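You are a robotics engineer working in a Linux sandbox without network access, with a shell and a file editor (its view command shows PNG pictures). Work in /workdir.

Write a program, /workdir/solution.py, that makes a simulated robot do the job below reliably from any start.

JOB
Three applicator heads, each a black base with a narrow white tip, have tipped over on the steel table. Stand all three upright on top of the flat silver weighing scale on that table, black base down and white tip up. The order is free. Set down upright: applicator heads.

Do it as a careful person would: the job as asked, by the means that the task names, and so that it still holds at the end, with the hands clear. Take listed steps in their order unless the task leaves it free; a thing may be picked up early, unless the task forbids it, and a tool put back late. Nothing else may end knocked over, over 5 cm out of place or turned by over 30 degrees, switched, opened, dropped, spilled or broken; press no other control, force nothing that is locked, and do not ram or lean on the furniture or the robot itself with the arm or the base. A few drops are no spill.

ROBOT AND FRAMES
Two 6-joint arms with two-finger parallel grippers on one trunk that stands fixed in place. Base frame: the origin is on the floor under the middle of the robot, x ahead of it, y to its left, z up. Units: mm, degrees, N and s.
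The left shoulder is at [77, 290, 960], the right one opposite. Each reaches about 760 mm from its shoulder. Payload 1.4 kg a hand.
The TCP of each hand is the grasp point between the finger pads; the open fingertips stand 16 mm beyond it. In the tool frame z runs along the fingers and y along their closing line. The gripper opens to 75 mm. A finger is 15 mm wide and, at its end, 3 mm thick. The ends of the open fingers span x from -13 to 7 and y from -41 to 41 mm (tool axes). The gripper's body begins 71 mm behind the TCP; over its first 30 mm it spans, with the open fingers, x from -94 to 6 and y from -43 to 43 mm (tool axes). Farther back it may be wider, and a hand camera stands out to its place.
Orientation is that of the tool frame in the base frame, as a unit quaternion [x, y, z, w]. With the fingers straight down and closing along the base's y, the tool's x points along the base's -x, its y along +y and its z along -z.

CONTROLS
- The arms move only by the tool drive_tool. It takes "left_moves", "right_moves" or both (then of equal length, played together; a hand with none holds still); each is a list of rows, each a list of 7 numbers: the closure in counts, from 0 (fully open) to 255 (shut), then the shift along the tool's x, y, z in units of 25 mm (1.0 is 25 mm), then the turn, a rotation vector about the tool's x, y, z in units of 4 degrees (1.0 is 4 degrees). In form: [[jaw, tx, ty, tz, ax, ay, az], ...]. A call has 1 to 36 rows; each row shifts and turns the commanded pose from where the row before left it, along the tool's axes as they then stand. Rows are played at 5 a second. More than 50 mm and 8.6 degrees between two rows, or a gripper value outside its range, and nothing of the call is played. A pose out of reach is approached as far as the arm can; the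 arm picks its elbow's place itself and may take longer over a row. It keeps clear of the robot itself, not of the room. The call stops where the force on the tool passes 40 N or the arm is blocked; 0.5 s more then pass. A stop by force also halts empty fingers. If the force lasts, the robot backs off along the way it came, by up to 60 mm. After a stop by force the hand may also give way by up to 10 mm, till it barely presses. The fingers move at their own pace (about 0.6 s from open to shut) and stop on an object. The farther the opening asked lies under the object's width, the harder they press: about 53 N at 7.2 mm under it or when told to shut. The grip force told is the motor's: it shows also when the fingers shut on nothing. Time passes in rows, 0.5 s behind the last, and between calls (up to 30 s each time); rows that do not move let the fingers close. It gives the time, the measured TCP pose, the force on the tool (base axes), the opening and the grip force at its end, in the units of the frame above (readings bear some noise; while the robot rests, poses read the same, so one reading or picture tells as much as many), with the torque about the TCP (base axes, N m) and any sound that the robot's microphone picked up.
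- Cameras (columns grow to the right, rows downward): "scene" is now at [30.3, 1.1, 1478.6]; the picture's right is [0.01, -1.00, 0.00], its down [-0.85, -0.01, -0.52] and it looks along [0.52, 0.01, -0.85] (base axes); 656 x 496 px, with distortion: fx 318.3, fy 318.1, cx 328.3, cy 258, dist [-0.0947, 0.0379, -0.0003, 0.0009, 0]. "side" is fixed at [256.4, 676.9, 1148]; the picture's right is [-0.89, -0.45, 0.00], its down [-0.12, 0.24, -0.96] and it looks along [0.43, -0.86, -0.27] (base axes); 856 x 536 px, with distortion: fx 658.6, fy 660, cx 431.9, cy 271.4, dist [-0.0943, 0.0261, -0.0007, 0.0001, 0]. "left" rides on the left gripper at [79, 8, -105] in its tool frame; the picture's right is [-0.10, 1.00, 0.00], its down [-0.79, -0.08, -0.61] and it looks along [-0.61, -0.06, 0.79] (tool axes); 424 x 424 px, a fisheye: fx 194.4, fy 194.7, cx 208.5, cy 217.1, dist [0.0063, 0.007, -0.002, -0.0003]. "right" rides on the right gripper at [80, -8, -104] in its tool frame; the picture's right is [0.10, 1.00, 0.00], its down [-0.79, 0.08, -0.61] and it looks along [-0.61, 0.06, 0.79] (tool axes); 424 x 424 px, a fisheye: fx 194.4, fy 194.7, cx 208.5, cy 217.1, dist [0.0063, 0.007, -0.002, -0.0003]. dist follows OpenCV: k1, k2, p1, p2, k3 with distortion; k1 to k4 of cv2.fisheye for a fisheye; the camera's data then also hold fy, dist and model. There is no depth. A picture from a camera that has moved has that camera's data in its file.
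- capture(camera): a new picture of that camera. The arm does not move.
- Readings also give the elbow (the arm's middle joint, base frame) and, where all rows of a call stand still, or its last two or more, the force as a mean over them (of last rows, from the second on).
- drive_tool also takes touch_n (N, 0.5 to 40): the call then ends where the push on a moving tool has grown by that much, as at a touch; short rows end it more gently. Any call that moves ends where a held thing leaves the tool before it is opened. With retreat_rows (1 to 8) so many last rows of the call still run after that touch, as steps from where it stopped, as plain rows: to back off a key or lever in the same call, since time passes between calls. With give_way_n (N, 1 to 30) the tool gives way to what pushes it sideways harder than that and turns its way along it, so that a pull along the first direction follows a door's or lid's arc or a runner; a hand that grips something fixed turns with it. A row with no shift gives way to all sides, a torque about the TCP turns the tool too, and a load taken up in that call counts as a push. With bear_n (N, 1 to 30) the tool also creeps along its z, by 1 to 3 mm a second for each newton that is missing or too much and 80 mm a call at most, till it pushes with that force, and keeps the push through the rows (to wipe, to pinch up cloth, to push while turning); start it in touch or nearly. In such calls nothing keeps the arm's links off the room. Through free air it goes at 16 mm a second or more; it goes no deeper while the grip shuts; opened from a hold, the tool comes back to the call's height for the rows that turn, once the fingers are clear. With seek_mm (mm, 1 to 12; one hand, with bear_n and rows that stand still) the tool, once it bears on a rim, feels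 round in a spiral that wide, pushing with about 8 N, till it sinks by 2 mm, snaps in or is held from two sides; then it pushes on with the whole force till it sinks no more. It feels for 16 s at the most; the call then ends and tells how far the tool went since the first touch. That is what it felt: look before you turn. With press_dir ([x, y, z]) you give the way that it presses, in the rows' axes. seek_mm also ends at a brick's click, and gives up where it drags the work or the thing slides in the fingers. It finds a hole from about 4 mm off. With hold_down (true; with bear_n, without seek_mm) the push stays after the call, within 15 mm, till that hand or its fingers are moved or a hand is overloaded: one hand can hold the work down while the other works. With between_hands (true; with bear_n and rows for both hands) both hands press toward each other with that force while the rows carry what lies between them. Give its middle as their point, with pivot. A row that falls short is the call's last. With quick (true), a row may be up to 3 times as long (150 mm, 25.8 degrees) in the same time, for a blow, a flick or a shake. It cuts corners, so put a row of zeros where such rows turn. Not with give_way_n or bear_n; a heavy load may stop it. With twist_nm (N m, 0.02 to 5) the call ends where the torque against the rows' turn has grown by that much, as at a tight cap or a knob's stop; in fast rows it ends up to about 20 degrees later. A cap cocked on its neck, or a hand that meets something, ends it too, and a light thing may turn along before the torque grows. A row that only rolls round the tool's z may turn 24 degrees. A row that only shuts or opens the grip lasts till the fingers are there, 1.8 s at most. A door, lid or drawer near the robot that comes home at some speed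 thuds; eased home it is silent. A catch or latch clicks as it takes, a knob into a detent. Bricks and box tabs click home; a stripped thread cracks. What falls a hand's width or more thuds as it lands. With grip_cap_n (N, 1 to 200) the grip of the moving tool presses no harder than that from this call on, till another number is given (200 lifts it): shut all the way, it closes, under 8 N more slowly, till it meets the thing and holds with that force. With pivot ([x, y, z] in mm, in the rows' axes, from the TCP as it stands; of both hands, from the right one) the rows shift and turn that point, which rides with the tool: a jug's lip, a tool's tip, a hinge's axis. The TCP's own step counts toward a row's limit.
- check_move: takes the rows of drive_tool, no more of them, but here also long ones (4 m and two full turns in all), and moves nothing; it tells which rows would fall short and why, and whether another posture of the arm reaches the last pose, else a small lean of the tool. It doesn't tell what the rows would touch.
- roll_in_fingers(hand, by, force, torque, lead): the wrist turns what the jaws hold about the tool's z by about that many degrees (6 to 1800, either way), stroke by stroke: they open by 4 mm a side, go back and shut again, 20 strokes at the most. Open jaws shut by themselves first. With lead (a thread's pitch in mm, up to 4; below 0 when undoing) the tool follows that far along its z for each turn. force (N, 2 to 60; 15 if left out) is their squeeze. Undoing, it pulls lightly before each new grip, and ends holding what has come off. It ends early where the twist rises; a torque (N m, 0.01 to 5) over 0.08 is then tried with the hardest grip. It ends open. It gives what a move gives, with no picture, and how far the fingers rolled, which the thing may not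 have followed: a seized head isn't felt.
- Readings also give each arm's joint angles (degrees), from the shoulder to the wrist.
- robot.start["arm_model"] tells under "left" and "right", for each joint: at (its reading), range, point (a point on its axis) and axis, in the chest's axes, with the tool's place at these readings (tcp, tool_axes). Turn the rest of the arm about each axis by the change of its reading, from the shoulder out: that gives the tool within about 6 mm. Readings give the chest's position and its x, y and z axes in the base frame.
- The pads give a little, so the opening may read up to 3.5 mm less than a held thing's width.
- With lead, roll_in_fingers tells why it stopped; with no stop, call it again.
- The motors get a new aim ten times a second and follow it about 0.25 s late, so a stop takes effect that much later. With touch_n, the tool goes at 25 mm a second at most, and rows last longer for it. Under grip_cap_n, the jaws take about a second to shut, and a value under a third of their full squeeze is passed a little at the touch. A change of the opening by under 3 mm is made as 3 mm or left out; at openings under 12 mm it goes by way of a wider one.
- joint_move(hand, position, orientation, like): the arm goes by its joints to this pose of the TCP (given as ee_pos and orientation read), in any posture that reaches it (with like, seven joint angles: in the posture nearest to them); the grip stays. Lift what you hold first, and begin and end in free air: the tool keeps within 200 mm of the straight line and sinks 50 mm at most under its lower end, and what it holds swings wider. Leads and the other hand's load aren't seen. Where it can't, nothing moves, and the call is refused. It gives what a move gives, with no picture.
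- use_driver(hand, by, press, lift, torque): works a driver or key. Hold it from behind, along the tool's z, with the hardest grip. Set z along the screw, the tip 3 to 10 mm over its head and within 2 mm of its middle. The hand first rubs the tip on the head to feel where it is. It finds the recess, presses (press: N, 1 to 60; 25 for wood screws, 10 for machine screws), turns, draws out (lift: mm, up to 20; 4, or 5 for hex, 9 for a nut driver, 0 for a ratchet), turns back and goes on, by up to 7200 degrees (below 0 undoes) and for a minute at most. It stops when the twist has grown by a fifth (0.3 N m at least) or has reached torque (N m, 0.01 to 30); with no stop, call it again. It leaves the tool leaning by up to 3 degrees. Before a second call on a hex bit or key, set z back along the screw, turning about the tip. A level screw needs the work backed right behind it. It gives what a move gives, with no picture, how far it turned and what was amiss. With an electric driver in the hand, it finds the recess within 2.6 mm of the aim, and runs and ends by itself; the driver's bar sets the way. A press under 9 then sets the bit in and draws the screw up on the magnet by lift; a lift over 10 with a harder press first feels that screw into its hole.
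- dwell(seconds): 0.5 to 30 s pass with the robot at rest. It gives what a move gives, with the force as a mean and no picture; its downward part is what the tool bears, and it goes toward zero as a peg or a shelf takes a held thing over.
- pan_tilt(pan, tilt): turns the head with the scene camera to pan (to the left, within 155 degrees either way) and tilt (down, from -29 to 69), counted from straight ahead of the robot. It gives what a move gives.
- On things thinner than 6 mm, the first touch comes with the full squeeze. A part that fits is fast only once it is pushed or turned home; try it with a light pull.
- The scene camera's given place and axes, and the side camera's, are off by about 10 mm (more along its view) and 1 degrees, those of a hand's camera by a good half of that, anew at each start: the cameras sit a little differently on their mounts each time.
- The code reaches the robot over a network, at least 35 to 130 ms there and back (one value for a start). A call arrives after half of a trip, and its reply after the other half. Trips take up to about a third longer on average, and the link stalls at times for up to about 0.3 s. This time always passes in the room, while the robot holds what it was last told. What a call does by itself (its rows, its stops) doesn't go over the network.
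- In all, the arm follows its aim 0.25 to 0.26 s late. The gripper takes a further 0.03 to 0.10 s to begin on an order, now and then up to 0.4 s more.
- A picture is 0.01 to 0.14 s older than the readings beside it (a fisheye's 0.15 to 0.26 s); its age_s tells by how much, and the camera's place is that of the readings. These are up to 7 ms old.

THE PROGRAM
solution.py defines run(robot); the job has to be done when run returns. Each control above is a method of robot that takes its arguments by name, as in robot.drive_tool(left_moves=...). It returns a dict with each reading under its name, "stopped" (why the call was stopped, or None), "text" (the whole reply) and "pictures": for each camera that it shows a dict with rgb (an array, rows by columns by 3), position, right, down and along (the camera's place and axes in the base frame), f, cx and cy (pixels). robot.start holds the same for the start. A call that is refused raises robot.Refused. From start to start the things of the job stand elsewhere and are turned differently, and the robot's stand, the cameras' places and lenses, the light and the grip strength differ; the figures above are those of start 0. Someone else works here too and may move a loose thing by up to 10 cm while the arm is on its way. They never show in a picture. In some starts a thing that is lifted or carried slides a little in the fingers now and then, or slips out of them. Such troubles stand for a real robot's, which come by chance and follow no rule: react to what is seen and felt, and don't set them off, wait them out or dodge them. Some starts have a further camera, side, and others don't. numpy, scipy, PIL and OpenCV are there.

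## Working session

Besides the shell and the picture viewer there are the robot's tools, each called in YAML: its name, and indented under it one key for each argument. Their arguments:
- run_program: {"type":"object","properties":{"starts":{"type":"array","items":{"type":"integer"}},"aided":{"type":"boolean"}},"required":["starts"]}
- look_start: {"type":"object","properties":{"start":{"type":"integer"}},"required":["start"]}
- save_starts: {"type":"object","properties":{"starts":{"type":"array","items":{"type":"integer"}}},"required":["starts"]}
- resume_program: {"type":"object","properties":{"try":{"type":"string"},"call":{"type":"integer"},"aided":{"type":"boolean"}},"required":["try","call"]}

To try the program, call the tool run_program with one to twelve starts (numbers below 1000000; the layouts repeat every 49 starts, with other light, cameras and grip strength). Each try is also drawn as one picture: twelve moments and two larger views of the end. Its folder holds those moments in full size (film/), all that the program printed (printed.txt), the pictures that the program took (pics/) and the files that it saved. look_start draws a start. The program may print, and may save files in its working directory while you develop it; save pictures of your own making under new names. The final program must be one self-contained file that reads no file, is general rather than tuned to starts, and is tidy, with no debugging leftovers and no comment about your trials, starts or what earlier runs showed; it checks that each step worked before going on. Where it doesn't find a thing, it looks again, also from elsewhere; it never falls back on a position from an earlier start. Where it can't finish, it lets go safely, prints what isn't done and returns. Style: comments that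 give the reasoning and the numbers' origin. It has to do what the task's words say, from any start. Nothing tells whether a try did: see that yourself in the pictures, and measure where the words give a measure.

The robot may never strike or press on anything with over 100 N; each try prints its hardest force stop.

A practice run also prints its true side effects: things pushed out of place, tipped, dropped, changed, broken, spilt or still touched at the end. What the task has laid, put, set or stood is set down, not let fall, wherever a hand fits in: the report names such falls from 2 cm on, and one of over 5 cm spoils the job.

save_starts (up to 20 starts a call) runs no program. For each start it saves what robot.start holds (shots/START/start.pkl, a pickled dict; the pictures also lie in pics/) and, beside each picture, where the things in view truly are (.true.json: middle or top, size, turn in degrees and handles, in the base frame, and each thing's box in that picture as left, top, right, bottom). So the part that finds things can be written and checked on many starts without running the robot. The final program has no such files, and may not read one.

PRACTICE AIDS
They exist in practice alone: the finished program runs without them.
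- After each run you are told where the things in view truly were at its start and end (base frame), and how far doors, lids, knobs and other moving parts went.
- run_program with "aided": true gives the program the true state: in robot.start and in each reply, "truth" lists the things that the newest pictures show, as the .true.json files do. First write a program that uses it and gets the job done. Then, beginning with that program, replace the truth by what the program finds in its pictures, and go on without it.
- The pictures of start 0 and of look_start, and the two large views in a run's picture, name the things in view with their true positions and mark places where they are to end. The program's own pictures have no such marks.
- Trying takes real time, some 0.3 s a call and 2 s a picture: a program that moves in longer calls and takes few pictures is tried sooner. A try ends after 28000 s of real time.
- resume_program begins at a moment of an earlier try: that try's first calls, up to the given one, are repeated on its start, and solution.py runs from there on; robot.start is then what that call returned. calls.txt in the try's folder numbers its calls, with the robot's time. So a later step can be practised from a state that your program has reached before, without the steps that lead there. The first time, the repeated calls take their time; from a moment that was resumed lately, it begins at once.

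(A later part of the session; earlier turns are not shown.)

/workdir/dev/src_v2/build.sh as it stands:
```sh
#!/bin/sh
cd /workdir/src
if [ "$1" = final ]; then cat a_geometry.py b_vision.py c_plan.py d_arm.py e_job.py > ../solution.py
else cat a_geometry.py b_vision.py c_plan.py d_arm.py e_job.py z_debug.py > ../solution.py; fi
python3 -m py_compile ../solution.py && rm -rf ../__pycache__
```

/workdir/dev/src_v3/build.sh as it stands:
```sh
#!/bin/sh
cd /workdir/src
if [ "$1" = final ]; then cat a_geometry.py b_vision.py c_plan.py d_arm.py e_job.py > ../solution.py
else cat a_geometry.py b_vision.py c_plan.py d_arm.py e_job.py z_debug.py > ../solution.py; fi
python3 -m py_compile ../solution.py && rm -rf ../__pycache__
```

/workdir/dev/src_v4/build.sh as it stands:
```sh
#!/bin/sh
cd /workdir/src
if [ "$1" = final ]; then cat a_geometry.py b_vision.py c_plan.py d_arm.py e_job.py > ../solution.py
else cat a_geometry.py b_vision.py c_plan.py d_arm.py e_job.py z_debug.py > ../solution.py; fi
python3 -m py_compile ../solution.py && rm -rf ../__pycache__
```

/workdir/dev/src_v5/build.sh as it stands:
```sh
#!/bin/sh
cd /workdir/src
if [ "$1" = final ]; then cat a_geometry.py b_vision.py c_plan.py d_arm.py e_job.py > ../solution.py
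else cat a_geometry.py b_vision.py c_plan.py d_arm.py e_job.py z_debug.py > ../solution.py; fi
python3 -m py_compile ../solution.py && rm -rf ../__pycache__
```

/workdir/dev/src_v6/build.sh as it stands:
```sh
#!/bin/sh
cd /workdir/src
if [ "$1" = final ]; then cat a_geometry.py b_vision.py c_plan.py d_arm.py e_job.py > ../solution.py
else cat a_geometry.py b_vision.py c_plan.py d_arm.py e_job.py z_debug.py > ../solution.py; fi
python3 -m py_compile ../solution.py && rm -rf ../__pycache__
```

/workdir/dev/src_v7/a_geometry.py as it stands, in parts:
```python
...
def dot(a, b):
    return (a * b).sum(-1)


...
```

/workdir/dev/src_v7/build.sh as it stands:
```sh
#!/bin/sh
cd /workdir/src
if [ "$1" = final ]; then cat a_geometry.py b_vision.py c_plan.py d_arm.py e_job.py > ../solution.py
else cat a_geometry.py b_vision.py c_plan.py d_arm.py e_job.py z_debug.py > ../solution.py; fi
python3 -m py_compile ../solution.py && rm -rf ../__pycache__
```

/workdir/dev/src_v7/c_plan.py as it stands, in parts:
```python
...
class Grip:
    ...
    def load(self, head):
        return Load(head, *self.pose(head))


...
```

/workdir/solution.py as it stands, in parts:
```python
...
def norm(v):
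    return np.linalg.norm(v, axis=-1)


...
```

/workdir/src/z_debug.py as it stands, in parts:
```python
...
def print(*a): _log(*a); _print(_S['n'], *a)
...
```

```bash
cd /workdir; cat src/z_debug.py; cat runs/039*/leads.txt | wc -l; python3 - <<'E'
import numpy as np,glob
rows=[]
for f in glob.glob('/workdir/runs/039*/leads.txt'):
    a=np.loadtxt(f)
    rows.append(a)
a=np.vstack(rows)
print(a.shape)
up=a[:,4:10];dn=a[:,10:16]
np.set_printoptions(precision=2,suppress=True,linewidth=200)
for q in (0,1,5,50,95,99,100):
    print(q,np.nanpercentile(up,q,axis=0),np.nanpercentile(dn,q,axis=0))
E
```

```text
# ---- development logging
import pickle as _pk, time as _time
np.set_printoptions(precision=1, suppress=True, linewidth=220)
_S = dict(t=0, truth=None, snaps=[], n=0, setbacks=0)
_MAX_SETBACKS = 12
def _truth():
    return [(t['centre'], t['yaw'], t['tilt']) for t in _S['truth'] or [] if t['name'] in ('applicator head', 'parts scale')]
class _Robot:
    def __init__(s, robot): s._r = robot; s.start = robot.start; s.Refused = robot.Refused
    def __getattr__(s, name):
        f = getattr(s._r, name)
        def call(**kw):
            r = f(**kw); _S['n'] += 1
            if name == 'capture' and kw['camera'] != 'scene': _S['k'] = _S.get('k', 0) + 1
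            _S['t'] = r.get('t', _S['t'])
            if r.get('pictures'): _S['truth'] = r.get('truth')
            if r.get('stopped'): _log('   STOP', r['stopped'])
            _snd = [l for l in r.get('text', '').split('\n') if 'sound' in l.lower() or 'heard' in l.lower()]
            if _snd: _log('   SOUND', _snd)
            _S['last'] = r
            return r
        return call
_print = print
_F = open('log.txt', 'w')
def _log(*a): _print(f"[{_S['n']:3d} {_S['t']:5.0f}]", *a, file=_F, flush=True)
def print(*a): _log(*a); _print(_S['n'], *a)
def _h(h): return f"{h.spot} h{wrap(h.heading):.0f}{' STANDING' if h.standing else ' SIDE' if h.rest == 'side' else ''}"
def _wrap(owner, name, after=None, before=None):
    f = getattr(owner, name) if owner else globals()[name]
    def g(*a, **k):
        if before: before(*a, **k)
        r = f(*a, **k)
        if after: after(r, *a, **k)
        return r
    setattr(owner, name, g) if owner else globals().__setitem__(name, g)
def _moved(r, s, p, R, *a, **k):
    _log('     err', s.p - p, rotvec(s.R @ R.T), 'at', s.p, f'D{inverse(s.hand, s.p, s.R)[1]:.0f} w{s.opening:.1f}', 'F', np.array(_S['last'][s.hand + '_contact_force']))
_wrap(Arm, 'line', _moved); _wrap(Arm, 'travel', _moved)
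_wrap(Arm, 'grip', lambda r, s, w: _log('   grip', round(w), '->', s.opening))
_wrap(Arm, 'touch_down', lambda r, s, p, *a: _log('   touch', r, s.p - p))
def _view(r, s):
    _S['snaps'].append(dict(k=_S.get('k', 0), n=_S['n'], hand=s.hand, p=s.p, R=s.R, w=s.opening, mount=(s.mount.p, s.mount.R), truth=_S['truth'], fits=[]))
_wrap(Arm, 'tool_view', _view)
def _fit(r, view, guess, *a, **k):
    if view.fisheye:
        h = r[1]
        _S['snaps'][-1]['fits'].append(dict(score=r[0], head=(h.spot, h.heading, h.rest, h.lean), guess=(guess.spot, guess.heading, guess.rest), cam=(view.p, view.R)))
        _pk.dump(_S['snaps'], open('snaps.pkl', 'wb'))
        _log(f'   fit {r[0]:.2f}', _h(h), 'd', h.spot - guess.spot, 'lean', np.array(h.lean), _truth() or '')
_mh = match_head
_wrap(None, 'match_head', _fit)
_wrap(None, 'find_scale', lambda r, view, *a: _log(f"   scale {a[1:2]} {r[0]:.2f}", r[1].middle[:2], f'{wrap(r[1].heading):.0f}'))
_wrap(Job, 'take_survey', lambda r, s: s.survey and _log('SURVEY edge', s.survey.edge, [_h(h) + ' DONE' * (h in s.survey.done) for h in s.survey.heads], _truth() or ''))
_wrap(Job, 'inspect', lambda r, s, arm, seen: _log('  inspected', arm.hand, _h(r), 'offset', s.offset(arm.hand)))
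def _g(g): return f"o{g.opening} tilt{np.degrees(np.arccos(-g.R[2, 2])):.0f} cost{g.cost:.0f}"
_wrap(Job, 'stand', before=lambda s, arm, seen, h, g: _log('STAND', arm.hand, _g(g)))
_wrap(Job, 'fetch', before=lambda s, arm, seen, h, g, goal: _log('FETCH', arm.hand, _g(g), '->', _h(goal)))
_wrap(Job, 'drag', before=lambda s, arm, seen, h, g, way: _log('DRAG', arm.hand, _g(g), way))
_wrap(Job, 'come_down', lambda r, s, arm, h, g, *a: _log('  in place, miss', (arm.p - g.pose(r)[0]) @ about(2, r.heading)))
_wrap(Planner, 'set_up', lambda r, s, load, *a: r and _log('  spot', r[0], f'az{np.degrees(np.arctan2(r[2][1, 2], r[2][0, 2])):.0f} tilt{np.degrees(np.arccos(-r[2][2, 2])):.0f} of {load.upright():.0f} inset{s.survey.scale.inset(r[0] - s.offset):.0f}'))
def _count(*a): _S['setbacks'] += 1
_wrap(Job, 'recover', before=_count)
_choose = Job.choose
Job.choose = lambda s: _choose(s) if _S['setbacks'] < _MAX_SETBACKS else None
_run = run
def run(robot):
    _run(_Robot(robot))
    _log('end')
_wrap(Arm, 'follow', lambda r, s, path, step, free=True: free and norm(s.p - forward(s.hand, path[-1])[0]) > 12 and _log('     LAG', s.p - forward(s.hand, path[-1])[0]))
def _still(r, s, o):
    c = np.log((s.grey + 30) / (o.grey + 30)); f = np.mean(np.abs(cv2.GaussianBlur(c, (0, 0), 1.5) - cv2.GaussianBlur(c, (0, 0), 4)) > 0.04)
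    _log(f'     still {f:.3f}' + ('' if r else ' CREEP'))
_wrap(View, 'is_like', _still)
_G = open('leads.txt', 'w')
_f0 = Arm.follow
def _f1(s, path, step, free=True):
    u, d = s.lead_up.copy(), s.lead_down.copy(); D0 = inverse(s.hand, s.p, s.R)[1]
    _f0(s, path, step, free)
    lu = np.where(u != s.lead_up, u + (s.lead_up - u) / 0.6, np.nan); ld = np.where(d != s.lead_down, d + (s.lead_down - d) / 0.6, np.nan)
    _print(_S['n'], int(s.hand == 'left'), round(float(D0)), round(float(inverse(s.hand, s.p, s.R)[1])), *np.round(np.r_[lu, ld], 2), file=_G, flush=True)
Arm.follow = _f1
1317
(1317, 16)
0 [-0.18 -0.28 -1.57 -0.84 -0.18 -0.33] [-0.63 -1.56 -2.26 -1.37 -0.92 -1.  ]
1 [-0.06  0.01 -0.86 -0.49 -0.04 -0.21] [-0.56 -1.46 -1.84 -1.32 -0.77 -0.85]
5 [ 0.01  0.21 -0.46 -0.28  0.04 -0.09] [-0.44 -1.3  -1.38 -0.93 -0.63 -0.61]
50 [0.2  0.73 0.26 0.36 0.31 0.25] [-0.21 -0.82 -0.56 -0.38 -0.31 -0.3 ]
95 [0.38 1.2  0.88 0.9  0.61 0.55] [ 0.08 -0.12  0.28  0.23  0.02  0.05]
99 [0.51 1.44 1.3  1.21 0.73 0.68] [0.26 0.27 0.59 0.45 0.11 0.2 ]
100 [0.58 1.72 2.25 1.46 0.84 0.79] [0.41 0.49 1.48 0.61 0.32 0.41]
```

```bash
cd /workdir; src/build.sh final; cp solution.py dev/final_v2.py; rm -rf dev/src_v8; cp -r src dev/src_v8; wc solution.py; awk 'length>120' solution.py | wc -l; grep -nE "truth|open\(|pickle|start[0-9]|debug|TODO|layout|trial|earlier run" solution.py; python3 -m pyflakes solution.py 2>/dev/null; python3 - <<'E'
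lay=[1,8,12,14,22,42,47,3,19,27,33,38]
base=700000
out=[]
for i,l in enumerate(lay):
    b=base+i*3571
    out.append(b+((l-b)%49))
print(out,[o%49 for o in out])
E
```

```text
 1438  9541 70929 solution.py
0
[700015, 703599, 707180, 710759, 714295, 717892, 721474, 725007, 728600, 732185, 735719, 739301] [1, 8, 12, 14, 22, 42, 47, 3, 19, 27, 33, 38]
```

```bash
cd /workdir; cat src/a_geometry.py
```

```text
"""Stand three tipped-over applicator heads upright on the weighing scale.

A head is stood up in one grip: the fingers take its black base across the
width while the hand leans over the white tip, and set it down with the hand
leaning the other way. The arm can take that grip only near the table's front,
so a head that lies badly is first fetched there, and one that lies too far off
to be pinched is first drawn nearer under a fingertip.

Each round surveys the table with the scene camera, measures one head with a
hand camera and makes one of these three moves. Slips, falls and things moved
by someone else therefore show in the next survey and are simply dealt with.

Units are mm and degrees, in the base frame unless said otherwise.
"""
import copy
from dataclasses import dataclass, replace

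import cv2
import numpy as np
from scipy.ndimage import map_coordinates, uniform_filter
from scipy.spatial.transform import Rotation

HEADS = 3
TABLE = 800.0                           # height of the table's top
SCALE_TOP = TABLE + 18.0
SCALE_HALF = np.array([110.0, 85.0])    # half the platter's length and width
BUTTON = np.array([85.0, 55.0])         # tare button, from the platter's middle
BACK_ROW = 335.0                        # from the front edge; the tall things stand behind this
UP = np.array([0.0, 0.0, 1.0])
SIDE = {"left": 1, "right": -1}


class Setback(Exception):
    """A move did not work out; the next round looks afresh."""


# ------------------------------------------------------------------ geometry

def rot(vector):
    return Rotation.from_rotvec(np.radians(vector)).as_matrix()


def rotvec(R):
    return np.degrees(Rotation.from_matrix(R).as_rotvec())


def about(axis, angle):
    """Turns about x, y or z (axis 0, 1, 2), for an array of angles of any shape."""
    a = np.radians(angle)
    i, j = (axis + 1) % 3, (axis + 2) % 3
    R = np.zeros(np.shape(a) + (3, 3))
    R[..., axis, axis] = 1
    R[..., i, i] = R[..., j, j] = np.cos(a)
    R[..., j, i], R[..., i, j] = np.sin(a), -np.sin(a)
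    return R


def level(azimuth):
    """Level unit vector towards an azimuth."""
    return about(2, azimuth)[..., 0]


def dot(a, b):
    return (a * b).sum(-1)


def norm(v):
    return np.linalg.norm(v, axis=-1)


def wrap(angle):
    return (angle + 180) % 360 - 180


def grid(*axes):
    """All combinations of the given values, one flat array per argument."""
    return [g.ravel() for g in np.meshgrid(*axes, indexing="ij")]


def tool(azimuth, tilt, roll=0.0):
    """Hand orientation: fingers down, then tipped towards the azimuth by tilt.

    Without roll the closing line is level. A positive tilt lowers the camera's
    side of the hand, a negative one the side of the fingers' fins.
    """
    return about(2, azimuth) @ about(1, 180 - np.asarray(tilt, float)) @ about(2, roll)


# ---------------------------------------------------------------- kinematics
# Lengths and joint ranges are those of robot.start["arm_model"]: a turret, three
# parallel joints (shoulder, elbow, wrist pitch), wrist yaw and roll.

TURRET = {hand: np.array([60.0, 300.0 * s, 960.0]) for hand, s in SIDE.items()}
SHOULDER_OUT, UPPER_ARM, FOREARM, WRIST, HAND, TCP_ASIDE = 20.0, 264.0, 252.3, 74.0, 166.1, 44.6
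ELBOW_STRAIGHT = 13.76
JOINT_MIN = np.array([-148.0, -88, 2, -88, 2, -118])
JOINT_MAX = np.array([173.0, 118, 175, 88, 178, 118])
MAX_SPAN = 511.0    # shoulder to wrist; in the last 5 mm the elbow moves erratically


def inverse(hand, p, R):
    """Joint angles for poses of the TCP, and the span that they ask of the arm."""
    s, x, z = SIDE[hand], R[..., 0], R[..., 2]
    wrist = p - HAND * z - TCP_ASIDE * x - TURRET[hand]
    turret = np.degrees(np.arctan2(wrist[..., 1], wrist[..., 0]))
    out, across = level(turret), level(turret + 90)
    link = z - dot(z, across)[..., None] * across
    link = link / norm(link)[..., None]
    r, h = dot(wrist - WRIST * link, out) - SHOULDER_OUT, (wrist - WRIST * link)[..., 2]
    span = np.hypot(r, h)
    bend = np.arccos((np.minimum(span, MAX_SPAN) ** 2 - UPPER_ARM ** 2 - FOREARM ** 2)
                     / (2 * UPPER_ARM * FOREARM))
    shoulder = np.degrees(np.arctan2(r, h) - np.arctan2(FOREARM * np.sin(bend),
                                                        UPPER_ARM + FOREARM * np.cos(bend)))
    elbow = np.degrees(bend) + ELBOW_STRAIGHT
    pitch = np.degrees(np.arctan2(dot(link, out), link[..., 2])) % 360 - shoulder - elbow
    yaw = 90 + s * np.degrees(np.arcsin(np.clip(dot(z, across), -1, 1)))
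    x0 = np.cross(across, link)
    roll = np.degrees(np.arctan2(dot(np.cross(x0, x), z), dot(x0, x)))
    return np.stack([-s * turret, shoulder, elbow, pitch, yaw, -s * roll], -1), span


def forward(hand, q):
    """Poses of the TCP for joint angles."""
    s = SIDE[hand]
    turret = about(2, -s * q[..., 0])
    upper = turret @ about(1, q[..., 1])
    fore = upper @ about(1, q[..., 2] - ELBOW_STRAIGHT)
    link = fore @ about(1, q[..., 3] + ELBOW_STRAIGHT)
    R = link @ about(0, s * (90 - q[..., 4])) @ about(2, -s * q[..., 5])
    p = (TURRET[hand] + SHOULDER_OUT * turret[..., 0] + UPPER_ARM * upper[..., 2]
         + FOREARM * fore[..., 2] + WRIST * link[..., 2] + HAND * R[..., 2] + TCP_ASIDE * R[..., 0])
    return p, R


def bearing(hand, xy):
    """Azimuth in which an arm reaches out to a place."""
    d = np.asarray(xy)[..., :2] - TURRET[hand][:2]
    return np.degrees(np.arctan2(d[..., 1], d[..., 0]))


# -------------------------------------------------------------------- shapes

# A finger's outline in tool axes, measured in hand-camera pictures. Its straight
# edge runs along x = 7, on the camera's side; its fin widens to the other side.
FINGER_Z = np.array([-56.0, -48, -40, -30, -20, -10, 0, 8, 14, 16])
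FINGER_THICK = np.array([23.2, 22.3, 18.95, 14.85, 10.65, 6.8, 5.1, 3.7, 2.7, 0.9])
FIN_Z = np.array([16.0, 13, 5, -5, -15, -25, -33])
FIN_X = np.array([-4.6, -7.5, -14.8, -21.9, -28.3, -34.9, -40.1])
TIP_STRAIGHT = np.array([7.0, 0.0, 16.0])   # the two corners of a pad's end, 15 mm apart
TIP_FIN = np.array([-8.0, 0.0, 16.0])


def finger_outline(side, opening):
    """Outer edge from root to tip, the pad's end, then back along the fin."""
    line = np.array([(7, y, z) for y, z in zip(FINGER_THICK, FINGER_Z)] + [(6.5, 0, 16)]
                    + [(x, 0, z) for x, z in zip(FIN_X, FIN_Z)], float)
    line[:, 1] = side * (line[:, 1] + opening / 2)
    return line


def hand_points(opening):
    """Points on the fingers, body, camera and wrist, for clearance checks."""
    fin_x = np.interp(-FINGER_Z, np.r_[-FIN_Z, 56], np.r_[FIN_X, -94])
    thick = np.maximum(FINGER_THICK, 3)
    parts = [np.c_[7 + f * (fin_x - 7), side * (opening / 2 + g * thick), FINGER_Z]
             for side in (1, -1) for f in (0, 0.5, 1) for g in (0, 1)]
    parts.append(np.c_[tuple(grid(np.linspace(-94, 6, 5), np.linspace(-43, 43, 5), [-71, -101]))])
    parts.append([(x, y, z) for y in (-18, 0, 18) for x, z in
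                  ((87, -99), (101, -117), (75, -108), (55, -125), (30, -125))])
    angle, z = grid(np.arange(0, 360, 45), np.arange(-125, -230, -25))
    parts.append(38 * level(angle) + np.outer(z, UP) - [TCP_ASIDE, 0, 0])
    return np.vstack(parts)


def ovals(*sections):
    t = np.linspace(0, 2 * np.pi, 32, endpoint=False)
    c, s = (np.sign(v) * np.abs(v) ** 0.95 for v in (np.cos(t), np.sin(t)))
    return np.vstack([np.c_[w * c, d * s, np.full(len(t), a)] for a, w, d in sections])


# A head as three convex parts, fitted to close-up pictures. Each section is
# (distance from the base's face, half width, half thickness).
RING = ovals((0, 15.3, 8.85), (8, 14.85, 9.1))
NECK = ovals((8, 13.7, 8.4), (16.2, 12.9, 7.1))
WHITE_TIP = ovals((16.2, 9.3, 5.25), (21, 10.4, 5.3), (26, 10.25, 5.5), (31, 9.7, 5),
                  (36, 8.6, 4.1), (40, 6.8, 3), (42.5, 4.7, 1.9), (43.7, 2.5, 1.1))
HEAD_POINTS = np.vstack([RING, NECK, WHITE_TIP])
# The ways it can rest, as (turn of its own frame, height of its middle). It lies
# on ring and tip, so its axis dips: by 9 degrees when flat, by 12.6 on its narrow side.
RESTS = {"flat": (about(0, 99.0), 6.8),
         "side": (about(0, 102.6) @ about(2, 90.0), 11.5),
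         "base": (np.eye(3), 22.0)}


@dataclass(eq=False)
class Head:
    """A head at rest. Lying, its tip points to the heading; standing, a flat side does."""
    spot: np.ndarray    # the point of the table or scale below its middle
    heading: float
    rest: str = "flat"
    lean: tuple = (0.0, 0.0)    # pitch and roll, as seen by a hand whose own tilt is a little off

    @property
    def standing(self):
        return self.rest == "base"

    def place(self, points):
        """Points of the head's own frame in the base frame."""
        turn, height = RESTS[self.rest]
        points = (points - 22 * UP) @ turn.T + height * UP
        return points @ (about(2, self.heading + 90) @ rot([*self.lean, 0])).T + self.spot

    def shifted(self, shift):
        return replace(self, spot=self.spot + shift)

    def is_apart(self, others, distance):
        return all(norm(self.spot - other.spot) > distance for other in others)

    def is_like(self, other):
        return norm(self.spot - other.spot) < 15 and (self.standing or abs(wrap(self.heading - other.heading)) < 25)


@dataclass
class Scale:
    middle: np.ndarray  # of the platter's top
    heading: float      # of its length, towards the display

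    def local(self, points):
        return ((points - self.middle) @ about(2, self.heading))[..., :2]

    def place(self, xy):
        xy = np.asarray(xy, float)
        return self.middle + xy @ about(2, self.heading)[:, :2].T

    def inset(self, points):
        """How far inside the platter's edge points lie; negative outside."""
        return (SCALE_HALF - np.abs(self.local(points))).min(-1)

    def carries(self, spot):
        return self.inset(spot) > 18    # a head's whole base, not just its middle

    def corners(self):
        return self.place(SCALE_HALF * [(1, 1), (1, -1), (-1, -1), (-1, 1)])
```

run_program:
  starts: [700015,703599,707180,710759,714295,717892,721474,725007,728600,732185,735719,739301]
  aided: false

```text
start 700015: the program ran to its end; ended at 504 s after 334 calls; force stops 0; side effects: none; picture: runs/040_start700015/film.png
truly, at the start (base frame, mm): applicator head middle [650.0, -182.0, 807.0], turned 0.0 degrees; parts scale middle [689.0, -19.0, 809.0], turned -69.0 degrees; applicator head middle [680.0, 138.0, 807.0], turned 0.0 degrees; applicator head middle [750.0, -182.0, 807.0], turned 0.0 degrees; parts scale tare button middle [629.0, -101.0, 819.0], slid to -0.0 (shut 0.0, open 2.0)
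truly, at the end (base frame, mm): applicator head middle [673.0, 0.0, 840.0], turned 103.0 degrees; parts scale middle [689.0, -19.0, 809.0], turned -69.0 degrees; applicator head middle [600.0, -9.0, 840.0], turned 77.0 degrees; applicator head middle [650.0, -40.0, 840.0], turned 118.0 degrees
truly, parts that move: parts scale tare button slides from 0 (shut) to 2 (open) mm: -0 at the start, -0 to -0 on the way, -0 at the end; spray bottle trigger turns from 0 (shut) to 20 (open) degrees: -0 at the start, -0 to -0 on the way, -0 at the end; inspection lamp switch slides from 0 (shut) to 2 (open) mm: -0 at the start, -0 to -0 on the way, -0 at the end
Setback: the head is out of reach that way.
Setback: the head is out of reach that way.
All three heads stand upright on the scale.

start 703599: the program ran to its end; ended at 426 s after 312 calls; force stops 0; side effects: none; picture: runs/040_start703599/film.png
truly, at the start (base frame, mm): applicator head middle [650.0, -182.0, 807.0], turned 0.0 degrees; parts scale middle [695.0, -20.0, 809.0], turned 74.0 degrees; applicator head middle [680.0, 138.0, 807.0], turned 0.0 degrees; applicator head middle [750.0, -182.0, 807.0], turned 0.0 degrees
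truly, at the end (base frame, mm): applicator head middle [702.0, -44.0, 840.0], turned 113.0 degrees; parts scale middle [695.0, -20.0, 809.0], turned 74.0 degrees; applicator head middle [647.0, 33.0, 840.0], turned 59.0 degrees; applicator head middle [646.0, -33.0, 840.0], turned 101.0 degrees
truly, parts that move: parts scale tare button slides from 0 (shut) to 2 (open) mm: -0 at the start, -0 to -0 on the way, -0 at the end; spray bottle trigger turns from 0 (shut) to 20 (open) degrees: -0 at the start, -0 to -0 on the way, -0 at the end; inspection lamp switch slides from 0 (shut) to 2 (open) mm: -0 at the start, -0 to -0 on the way, -0 at the end
All three heads stand upright on the scale.

start 707180: the program ran to its end; ended at 467 s after 352 calls; force stops 0; side effects: none; picture: runs/040_start707180/film.png
truly, at the start (base frame, mm): applicator head middle [650.0, -132.0, 807.0], turned 0.0 degrees; parts scale middle [713.0, 31.0, 809.0], turned 8.0 degrees; applicator head middle [680.0, 188.0, 807.0], turned 0.0 degrees; applicator head middle [750.0, -132.0, 807.0], turned 0.0 degrees
truly, at the end (base frame, mm): applicator head middle [667.0, 30.0, 840.0], turned 114.0 degrees; parts scale middle [713.0, 31.0, 809.0], turned 8.0 degrees; applicator head middle [695.0, 106.0, 840.0], turned 73.0 degrees; applicator head middle [668.0, -40.0, 840.0], turned 105.0 degrees
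truly, parts that move: parts scale tare button slides from 0 (shut) to 2 (open) mm: -0 at the start, -0 to -0 on the way, -0 at the end; spray bottle trigger turns from 0 (shut) to 20 (open) degrees: -0 at the start, -0 to -0 on the way, -0 at the end; inspection lamp switch slides from 0 (shut) to 2 (open) mm: -0 at the start, -0 to -0 on the way, -0 at the end
Setback: the head is out of reach that way.
Setback: the head is out of reach that way.
All three heads stand upright on the scale.

start 710759: the program ran to its end; ended at 508 s after 356 calls; force stops 0; side effects: none; picture: runs/040_start710759/film.png
truly, at the start (base frame, mm): applicator head middle [650.0, -82.0, 807.0], turned 0.0 degrees; parts scale middle [661.0, 99.0, 809.0], turned 98.0 degrees; applicator head middle [680.0, 238.0, 807.0], turned 0.0 degrees; applicator head middle [750.0, -82.0, 807.0], turned 0.0 degrees
truly, at the end (base frame, mm): applicator head middle [657.0, 66.0, 840.0], turned 120.0 degrees; parts scale middle [661.0, 99.0, 809.0], turned 98.0 degrees; applicator head middle [619.0, 135.0, 840.0], turned 73.0 degrees; applicator head middle [601.0, 47.0, 840.0], turned 120.0 degrees
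truly, parts that move: parts scale tare button slides from 0 (shut) to 2 (open) mm: -0 at the start, -0 to -0 on the way, -0 at the end; spray bottle trigger turns from 0 (shut) to 20 (open) degrees: -0 at the start, -0 to -0 on the way, -0 at the end; inspection lamp switch slides from 0 (shut) to 2 (open) mm: -0 at the start, -0 to -0 on the way, -0 at the end
All three heads stand upright on the scale.

start 714295: the program ran to its end; ended at 492 s after 341 calls; force stops 0; side effects: none; picture: runs/040_start714295/film.png
truly, at the start (base frame, mm): applicator head middle [650.0, -182.0, 807.0], turned 0.0 degrees; parts scale middle [633.0, -23.0, 809.0], turned 77.0 degrees; applicator head middle [680.0, 138.0, 807.0], turned 0.0 degrees; applicator head middle [750.0, -182.0, 807.0], turned 0.0 degrees
truly, at the end (base frame, mm): applicator head middle [650.0, 5.0, 840.0], turned 88.0 degrees; parts scale middle [633.0, -23.0, 809.0], turned 77.0 degrees; applicator head middle [593.0, 22.0, 840.0], turned 66.0 degrees; applicator head middle [615.0, -49.0, 840.0], turned 114.0 degrees
truly, parts that move: parts scale tare button slides from 0 (shut) to 2 (open) mm: -0 at the start, -0 to -0 on the way, -0 at the end; spray bottle trigger turns from 0 (shut) to 20 (open) degrees: -0 at the start, -0 to -0 on the way, -0 at the end; inspection lamp switch slides from 0 (shut) to 2 (open) mm: -0 at the start, -0 to -0 on the way, -0 at the end
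Setback: the head is out of reach that way.
Setback: the head is out of reach that way.
All three heads stand upright on the scale.

start 717892: the program ran to its end; ended at 459 s after 327 calls; force stops 0; side effects: none; picture: runs/040_start717892/film.png
truly, at the start (base frame, mm): applicator head middle [650.0, -82.0, 807.0], turned 0.0 degrees; parts scale middle [632.0, 75.0, 809.0], turned -6.0 degrees; applicator head middle [680.0, 238.0, 807.0], turned 0.0 degrees; applicator head middle [750.0, -82.0, 807.0], turned 0.0 degrees; parts scale tare button middle [678.0, -16.0, 819.0], slid to -0.0 (shut 0.0, open 2.0)
truly, at the end (base frame, mm): applicator head middle [646.0, 60.0, 840.0], turned 109.0 degrees; parts scale middle [632.0, 75.0, 809.0], turned -6.0 degrees; applicator head middle [616.0, 140.0, 840.0], turned 78.0 degrees; applicator head middle [594.0, 21.0, 840.0], turned 116.0 degrees
truly, parts that move: parts scale tare button slides from 0 (shut) to 2 (open) mm: -0 at the start, -0 to -0 on the way, -0 at the end; spray bottle trigger turns from 0 (shut) to 20 (open) degrees: -0 at the start, -0 to -0 on the way, -0 at the end; inspection lamp switch slides from 0 (shut) to 2 (open) mm: -0 at the start, -0 to -0 on the way, -0 at the end
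All three heads stand upright on the scale.

start 721474: the program ran to its end; ended at 361 s after 248 calls; force stops 0; side effects: none; picture: runs/040_start721474/film.png
truly, at the start (base frame, mm): applicator head middle [650.0, -182.0, 807.0], turned 0.0 degrees; parts scale middle [632.0, -28.0, 809.0], turned -104.0 degrees; applicator head middle [680.0, 138.0, 807.0], turned 0.0 degrees; applicator head middle [750.0, -182.0, 807.0], turned 0.0 degrees; parts scale tare button middle [535.0, -61.0, 819.0], slid to -0.0 (shut 0.0, open 2.0)
truly, at the end (base frame, mm): applicator head middle [653.0, 2.0, 840.0], turned 81.0 degrees; parts scale middle [632.0, -28.0, 809.0], turned -104.0 degrees; applicator head middle [592.0, 10.0, 840.0], turned 67.0 degrees; applicator head middle [623.0, -55.0, 840.0], turned 116.0 degrees
truly, parts that move: parts scale tare button slides from 0 (shut) to 2 (open) mm: -0 at the start, -0 to -0 on the way, -0 at the end; spray bottle trigger turns from 0 (shut) to 20 (open) degrees: -0 at the start, -0 to -0 on the way, -0 at the end; inspection lamp switch slides from 0 (shut) to 2 (open) mm: -0 at the start, -0 to -0 on the way, -0 at the end
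All three heads stand upright on the scale.

start 725007: the program ran to its end; ended at 393 s after 264 calls; force stops 0; side effects: none; picture: runs/040_start725007/film.png
truly, at the start (base frame, mm): applicator head middle [600.0, -132.0, 807.0], turned 0.0 degrees; parts scale middle [594.0, 3.0, 809.0], turned 91.0 degrees; applicator head middle [630.0, 188.0, 807.0], turned 0.0 degrees; applicator head middle [700.0, -132.0, 807.0], turned 0.0 degrees
truly, at the end (base frame, mm): applicator head middle [594.0, 18.0, 840.0], turned 90.0 degrees; parts scale middle [594.0, 3.0, 809.0], turned 91.0 degrees; applicator head middle [528.0, 33.0, 840.0], turned 60.0 degrees; applicator head middle [560.0, -30.0, 840.0], turned 120.0 degrees; empty tray middle [706.0, -480.0, 807.0], turned -90.0 degrees
truly, parts that move: parts scale tare button slides from 0 (shut) to 2 (open) mm: -0 at the start, -0 to -0 on the way, -0 at the end; spray bottle trigger turns from 0 (shut) to 20 (open) degrees: -0 at the start, -0 to -0 on the way, -0 at the end; inspection lamp switch slides from 0 (shut) to 2 (open) mm: -0 at the start, -0 to -0 on the way, -0 at the end
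All three heads stand upright on the scale.

start 728600: the program ran to its end; ended at 324 s after 236 calls; force stops 0; side effects: none; picture: runs/040_start728600/film.png
truly, at the start (base frame, mm): applicator head middle [600.0, -182.0, 807.0], turned 0.0 degrees; parts scale middle [594.0, -3.0, 809.0], turned -84.0 degrees; applicator head middle [630.0, 138.0, 807.0], turned 0.0 degrees; applicator head middle [700.0, -182.0, 807.0], turned 0.0 degrees; parts scale tare button middle [515.0, -67.0, 819.0], slid to -0.0 (shut 0.0, open 2.0)
truly, at the end (base frame, mm): applicator head middle [596.0, 24.0, 840.0], turned 87.0 degrees; parts scale middle [594.0, -3.0, 809.0], turned -84.0 degrees; applicator head middle [553.0, 35.0, 840.0], turned 74.0 degrees; applicator head middle [565.0, -36.0, 840.0], turned 113.0 degrees
truly, parts that move: parts scale tare button slides from 0 (shut) to 2 (open) mm: -0 at the start, -0 to -0 on the way, -0 at the end; spray bottle trigger turns from 0 (shut) to 20 (open) degrees: -0 at the start, -0 to -0 on the way, -0 at the end; inspection lamp switch slides from 0 (shut) to 2 (open) mm: -0 at the start, -0 to -0 on the way, -0 at the end
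All three heads stand upright on the scale.

start 732185: the program ran to its end; ended at 305 s after 222 calls; force stops 0; side effects: none; picture: runs/040_start732185/film.png
truly, at the start (base frame, mm): applicator head middle [600.0, -182.0, 807.0], turned 0.0 degrees; parts scale middle [649.0, -36.0, 809.0], turned -98.0 degrees; applicator head middle [630.0, 138.0, 807.0], turned 0.0 degrees; applicator head middle [700.0, -182.0, 807.0], turned 0.0 degrees; parts scale tare button middle [557.0, -79.0, 819.0], slid to -0.0 (shut 0.0, open 2.0)
truly, at the end (base frame, mm): applicator head middle [680.0, -62.0, 840.0], turned 130.0 degrees; parts scale middle [649.0, -36.0, 809.0], turned -97.0 degrees; applicator head middle [653.0, 0.0, 840.0], turned 65.0 degrees; applicator head middle [612.0, -63.0, 840.0], turned 101.0 degrees
truly, parts that move: parts scale tare button slides from 0 (shut) to 2 (open) mm: -0 at the start, -0 to -0 on the way, -0 at the end; spray bottle trigger turns from 0 (shut) to 20 (open) degrees: -0 at the start, -0 to -0 on the way, -0 at the end; inspection lamp switch slides from 0 (shut) to 2 (open) mm: -0 at the start, -0 to -0 on the way, -0 at the end
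All three heads stand upright on the scale.

start 735719: the program ran to its end; ended at 409 s after 277 calls; force stops 0; side effects: none; picture: runs/040_start735719/film.png
truly, at the start (base frame, mm): applicator head middle [600.0, -82.0, 807.0], turned 0.0 degrees; parts scale middle [641.0, 90.0, 809.0], turned -1.0 degrees; applicator head middle [630.0, 238.0, 807.0], turned 0.0 degrees; applicator head middle [700.0, -82.0, 807.0], turned 0.0 degrees; parts scale tare button middle [694.0, 3.0, 819.0], slid to -0.0 (shut 0.0, open 2.0)
truly, at the end (base frame, mm): applicator head middle [644.0, 87.0, 840.0], turned 121.0 degrees; parts scale middle [641.0, 90.0, 809.0], turned -1.0 degrees; applicator head middle [620.0, 138.0, 840.0], turned 78.0 degrees; applicator head middle [607.0, 51.0, 840.0], turned 124.0 degrees; empty tray middle [706.0, -430.0, 807.0], turned -90.0 degrees
truly, parts that move: parts scale tare button slides from 0 (shut) to 2 (open) mm: -0 at the start, -0 to -0 on the way, -0 at the end; spray bottle trigger turns from 0 (shut) to 20 (open) degrees: -0 at the start, -0 to -0 on the way, -0 at the end; inspection lamp switch slides from 0 (shut) to 2 (open) mm: -0 at the start, -0 to -0 on the way, -0 at the end
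All three heads stand upright on the scale.

start 739301: the program ran to its end; ended at 382 s after 257 calls; force stops 0; side effects: none; picture: runs/040_start739301/film.png
truly, at the start (base frame, mm): applicator head middle [600.0, -132.0, 807.0], turned 0.0 degrees; parts scale middle [670.0, 15.0, 809.0], turned 83.0 degrees; applicator head middle [630.0, 188.0, 807.0], turned 0.0 degrees; applicator head middle [700.0, -132.0, 807.0], turned 0.0 degrees
truly, at the end (base frame, mm): applicator head middle [610.0, 59.0, 840.0], turned 108.0 degrees; parts scale middle [670.0, 15.0, 809.0], turned 83.0 degrees; applicator head middle [598.0, -8.0, 840.0], turned 102.0 degrees; applicator head middle [661.0, -22.0, 840.0], turned 116.0 degrees; empty tray middle [706.0, -480.0, 807.0], turned -90.0 degrees
truly, parts that move: parts scale tare button slides from 0 (shut) to 2 (open) mm: -0 at the start, -0 to -0 on the way, -0 at the end; spray bottle trigger turns from 0 (shut) to 20 (open) degrees: -0 at the start, -0 to -0 on the way, -0 at the end; inspection lamp switch slides from 0 (shut) to 2 (open) mm: -0 at the start, -0 to -0 on the way, -0 at the end
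All three heads stand upright on the scale.
```

```bash
cd /workdir; python3 - <<'E'
import numpy as np
D={700015:((689,-19,-69),[(673,0),(600,-9),(650,-40)]),
703599:((695,-20,74),[(702,-44),(647,33),(646,-33)]),
707180:((713,31,8),[(667,30),(695,106),(668,-40)]),
710759:((661,99,98),[(657,66),(619,135),(601,47)]),
714295:((633,-23,77),[(650,5),(593,22),(615,-49)]),
717892:((632,75,-6),[(646,60),(616,140),(594,21)]),
721474:((632,-28,-104),[(653,2),(592,10),(623,-55)]),
725007:((594,3,91),[(594,18),(528,33),(560,-30)]),
728600:((594,-3,-84),[(596,24),(553,35),(565,-36)]),
732185:((649,-36,-97),[(680,-62),(653,0),(612,-63)]),
735719:((641,90,-1),[(644,87),(620,138),(607,51)]),
739301:((670,15,83),[(610,59),(598,-8),(661,-22)])}
for s,((x,y,a),hs) in D.items():
    a=np.radians(a);R=np.array([[np.cos(a),-np.sin(a)],[np.sin(a),np.cos(a)]])
    L=(np.array(hs)-[x,y])@R
    print(s,'inset',np.round((np.array([85,110])-abs(L)).min(1)),'to button',np.round(np.linalg.norm(L-[55,-85],axis=1)))
E
cmp solution.py dev/final_v2.py && echo same; ls runs/040_start700015
```

```text
700015 inset [62. 30. 66.] to button [110.  96.  64.]
703599 inset [64. 47. 59.] to button [105. 147. 152.]
707180 inset [39. 33. 31.] to button [135. 173. 111.]
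710759 inset [53. 44. 42.] to button [128. 122. 181.]
714295 inset [54. 50. 56.] to button [ 78. 136. 128.]
717892 inset [70. 47. 52.] to button [ 82. 167.  91.]
721474 inset [51. 58. 57.] to button [133.  90.  87.]
725007 inset [70. 45. 53.] to button [ 94. 152. 148.]
728600 inset [58. 43. 55.] to button [121. 108.  58.]
732185 inset [63. 49. 54.] to button [123. 124.  57.]
735719 inset [82. 62. 52.] to button [ 97. 153.  99.]
739301 inset [45. 41. 47.] to button [151. 176. 129.]
same
calls.txt
film
film.png
pics
printed.txt
solution.py
```

View /workdir/runs/040_start700015/film.png

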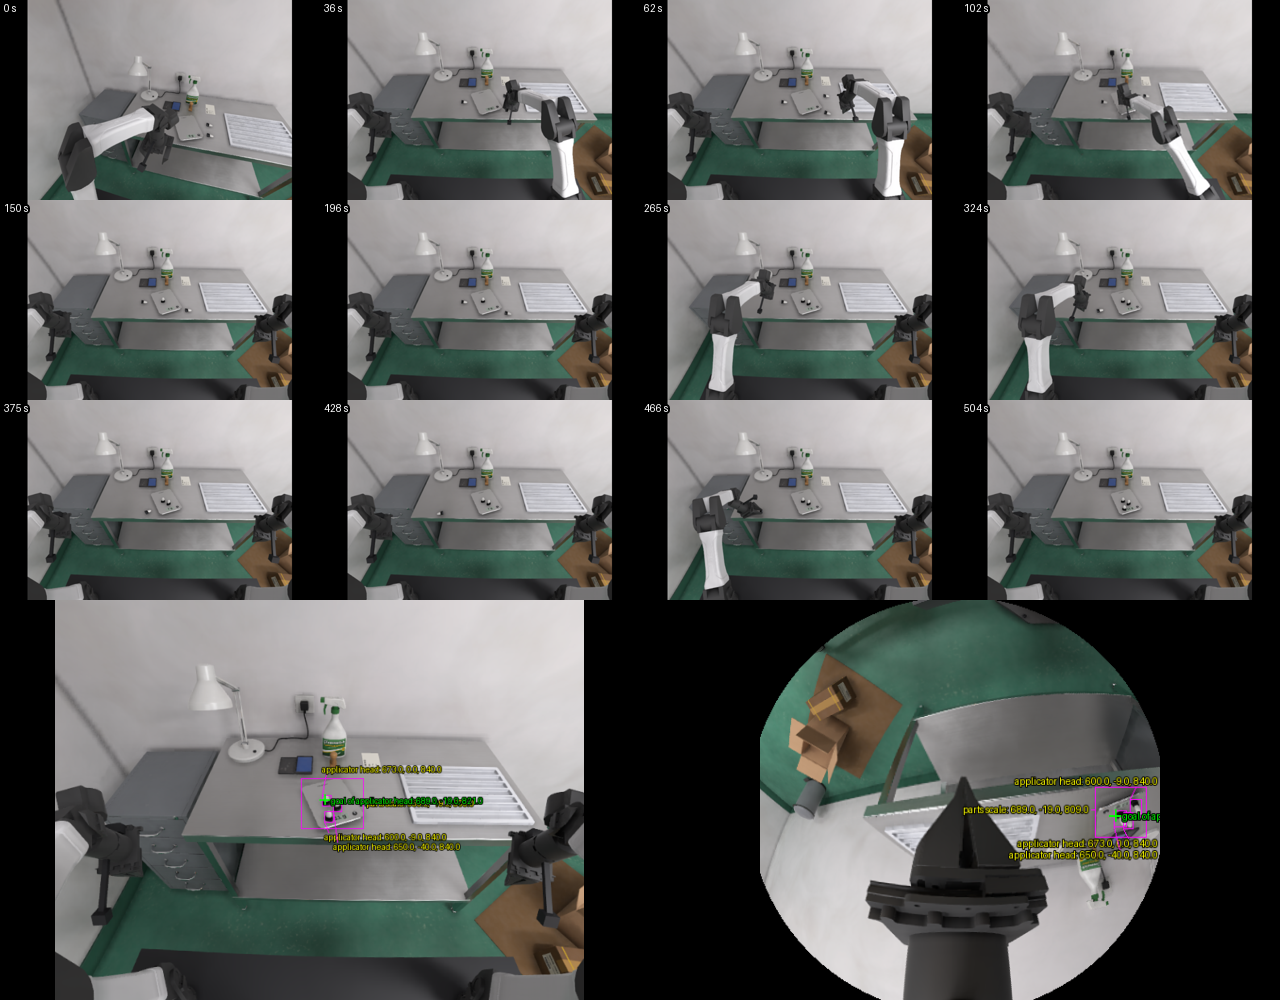

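```bash
cd /workdir; python3 - <<'E'
import glob,json,numpy as np,cv2
S={700015:(689,-19),703599:(695,-20),707180:(713,31),710759:(661,99),714295:(633,-23),717892:(632,75),721474:(632,-28),725007:(594,3),728600:(594,-3),732185:(649,-36),735719:(641,90),739301:(670,15)}
tiles=[]
for s,(x,y) in S.items():
    f=sorted(glob.glob(f'runs/040_start{s}/pics/*scene.png'))[-1]
    j=json.load(open(f[:-4]+'.json'))
    im=cv2.imread(f)
    d=np.array([x,y,825.])-j['position']
    u=j['cx']+j['f']*d@j['right']/(d@j['along']) if False else j['cx']+j['f']*np.dot(d,j['right'])/np.dot(d,j['along'])
    v=j['cy']+j['f']*np.dot(d,j['down'])/np.dot(d,j['along'])
    u,v=int(u),int(v)
    t=cv2.resize(im[v-45:v+45,u-55:u+55],None,fx=3,fy=3,interpolation=cv2.INTER_CUBIC)
    cv2.putText(t,str(s),(4,16),0,0.55,(0,0,255),2)
    tiles.append(t)
cv2.imwrite('/tmp/ends.png',np.vstack([np.hstack(tiles[i:i+4]) for i in (0,4,8)]))
E
grep -il -E "thud|fell|fall|left the tool|slip" runs/040*/calls.txt runs/040*/printed.txt; cat runs/040*/printed.txt | sort | uniq -c
```

```text
     12 All three heads stand upright on the scale.
      6 Setback: the head is out of reach that way.
```

View /tmp/ends.png

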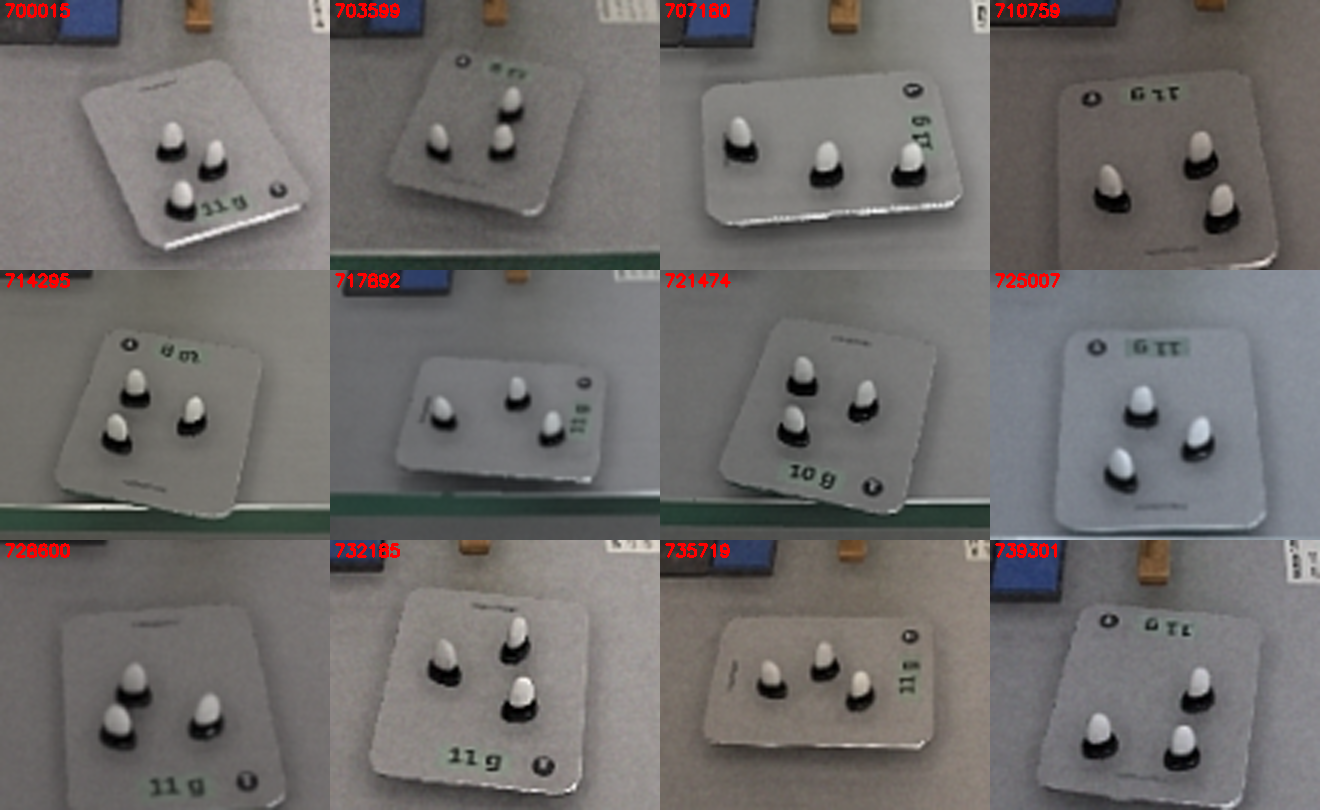

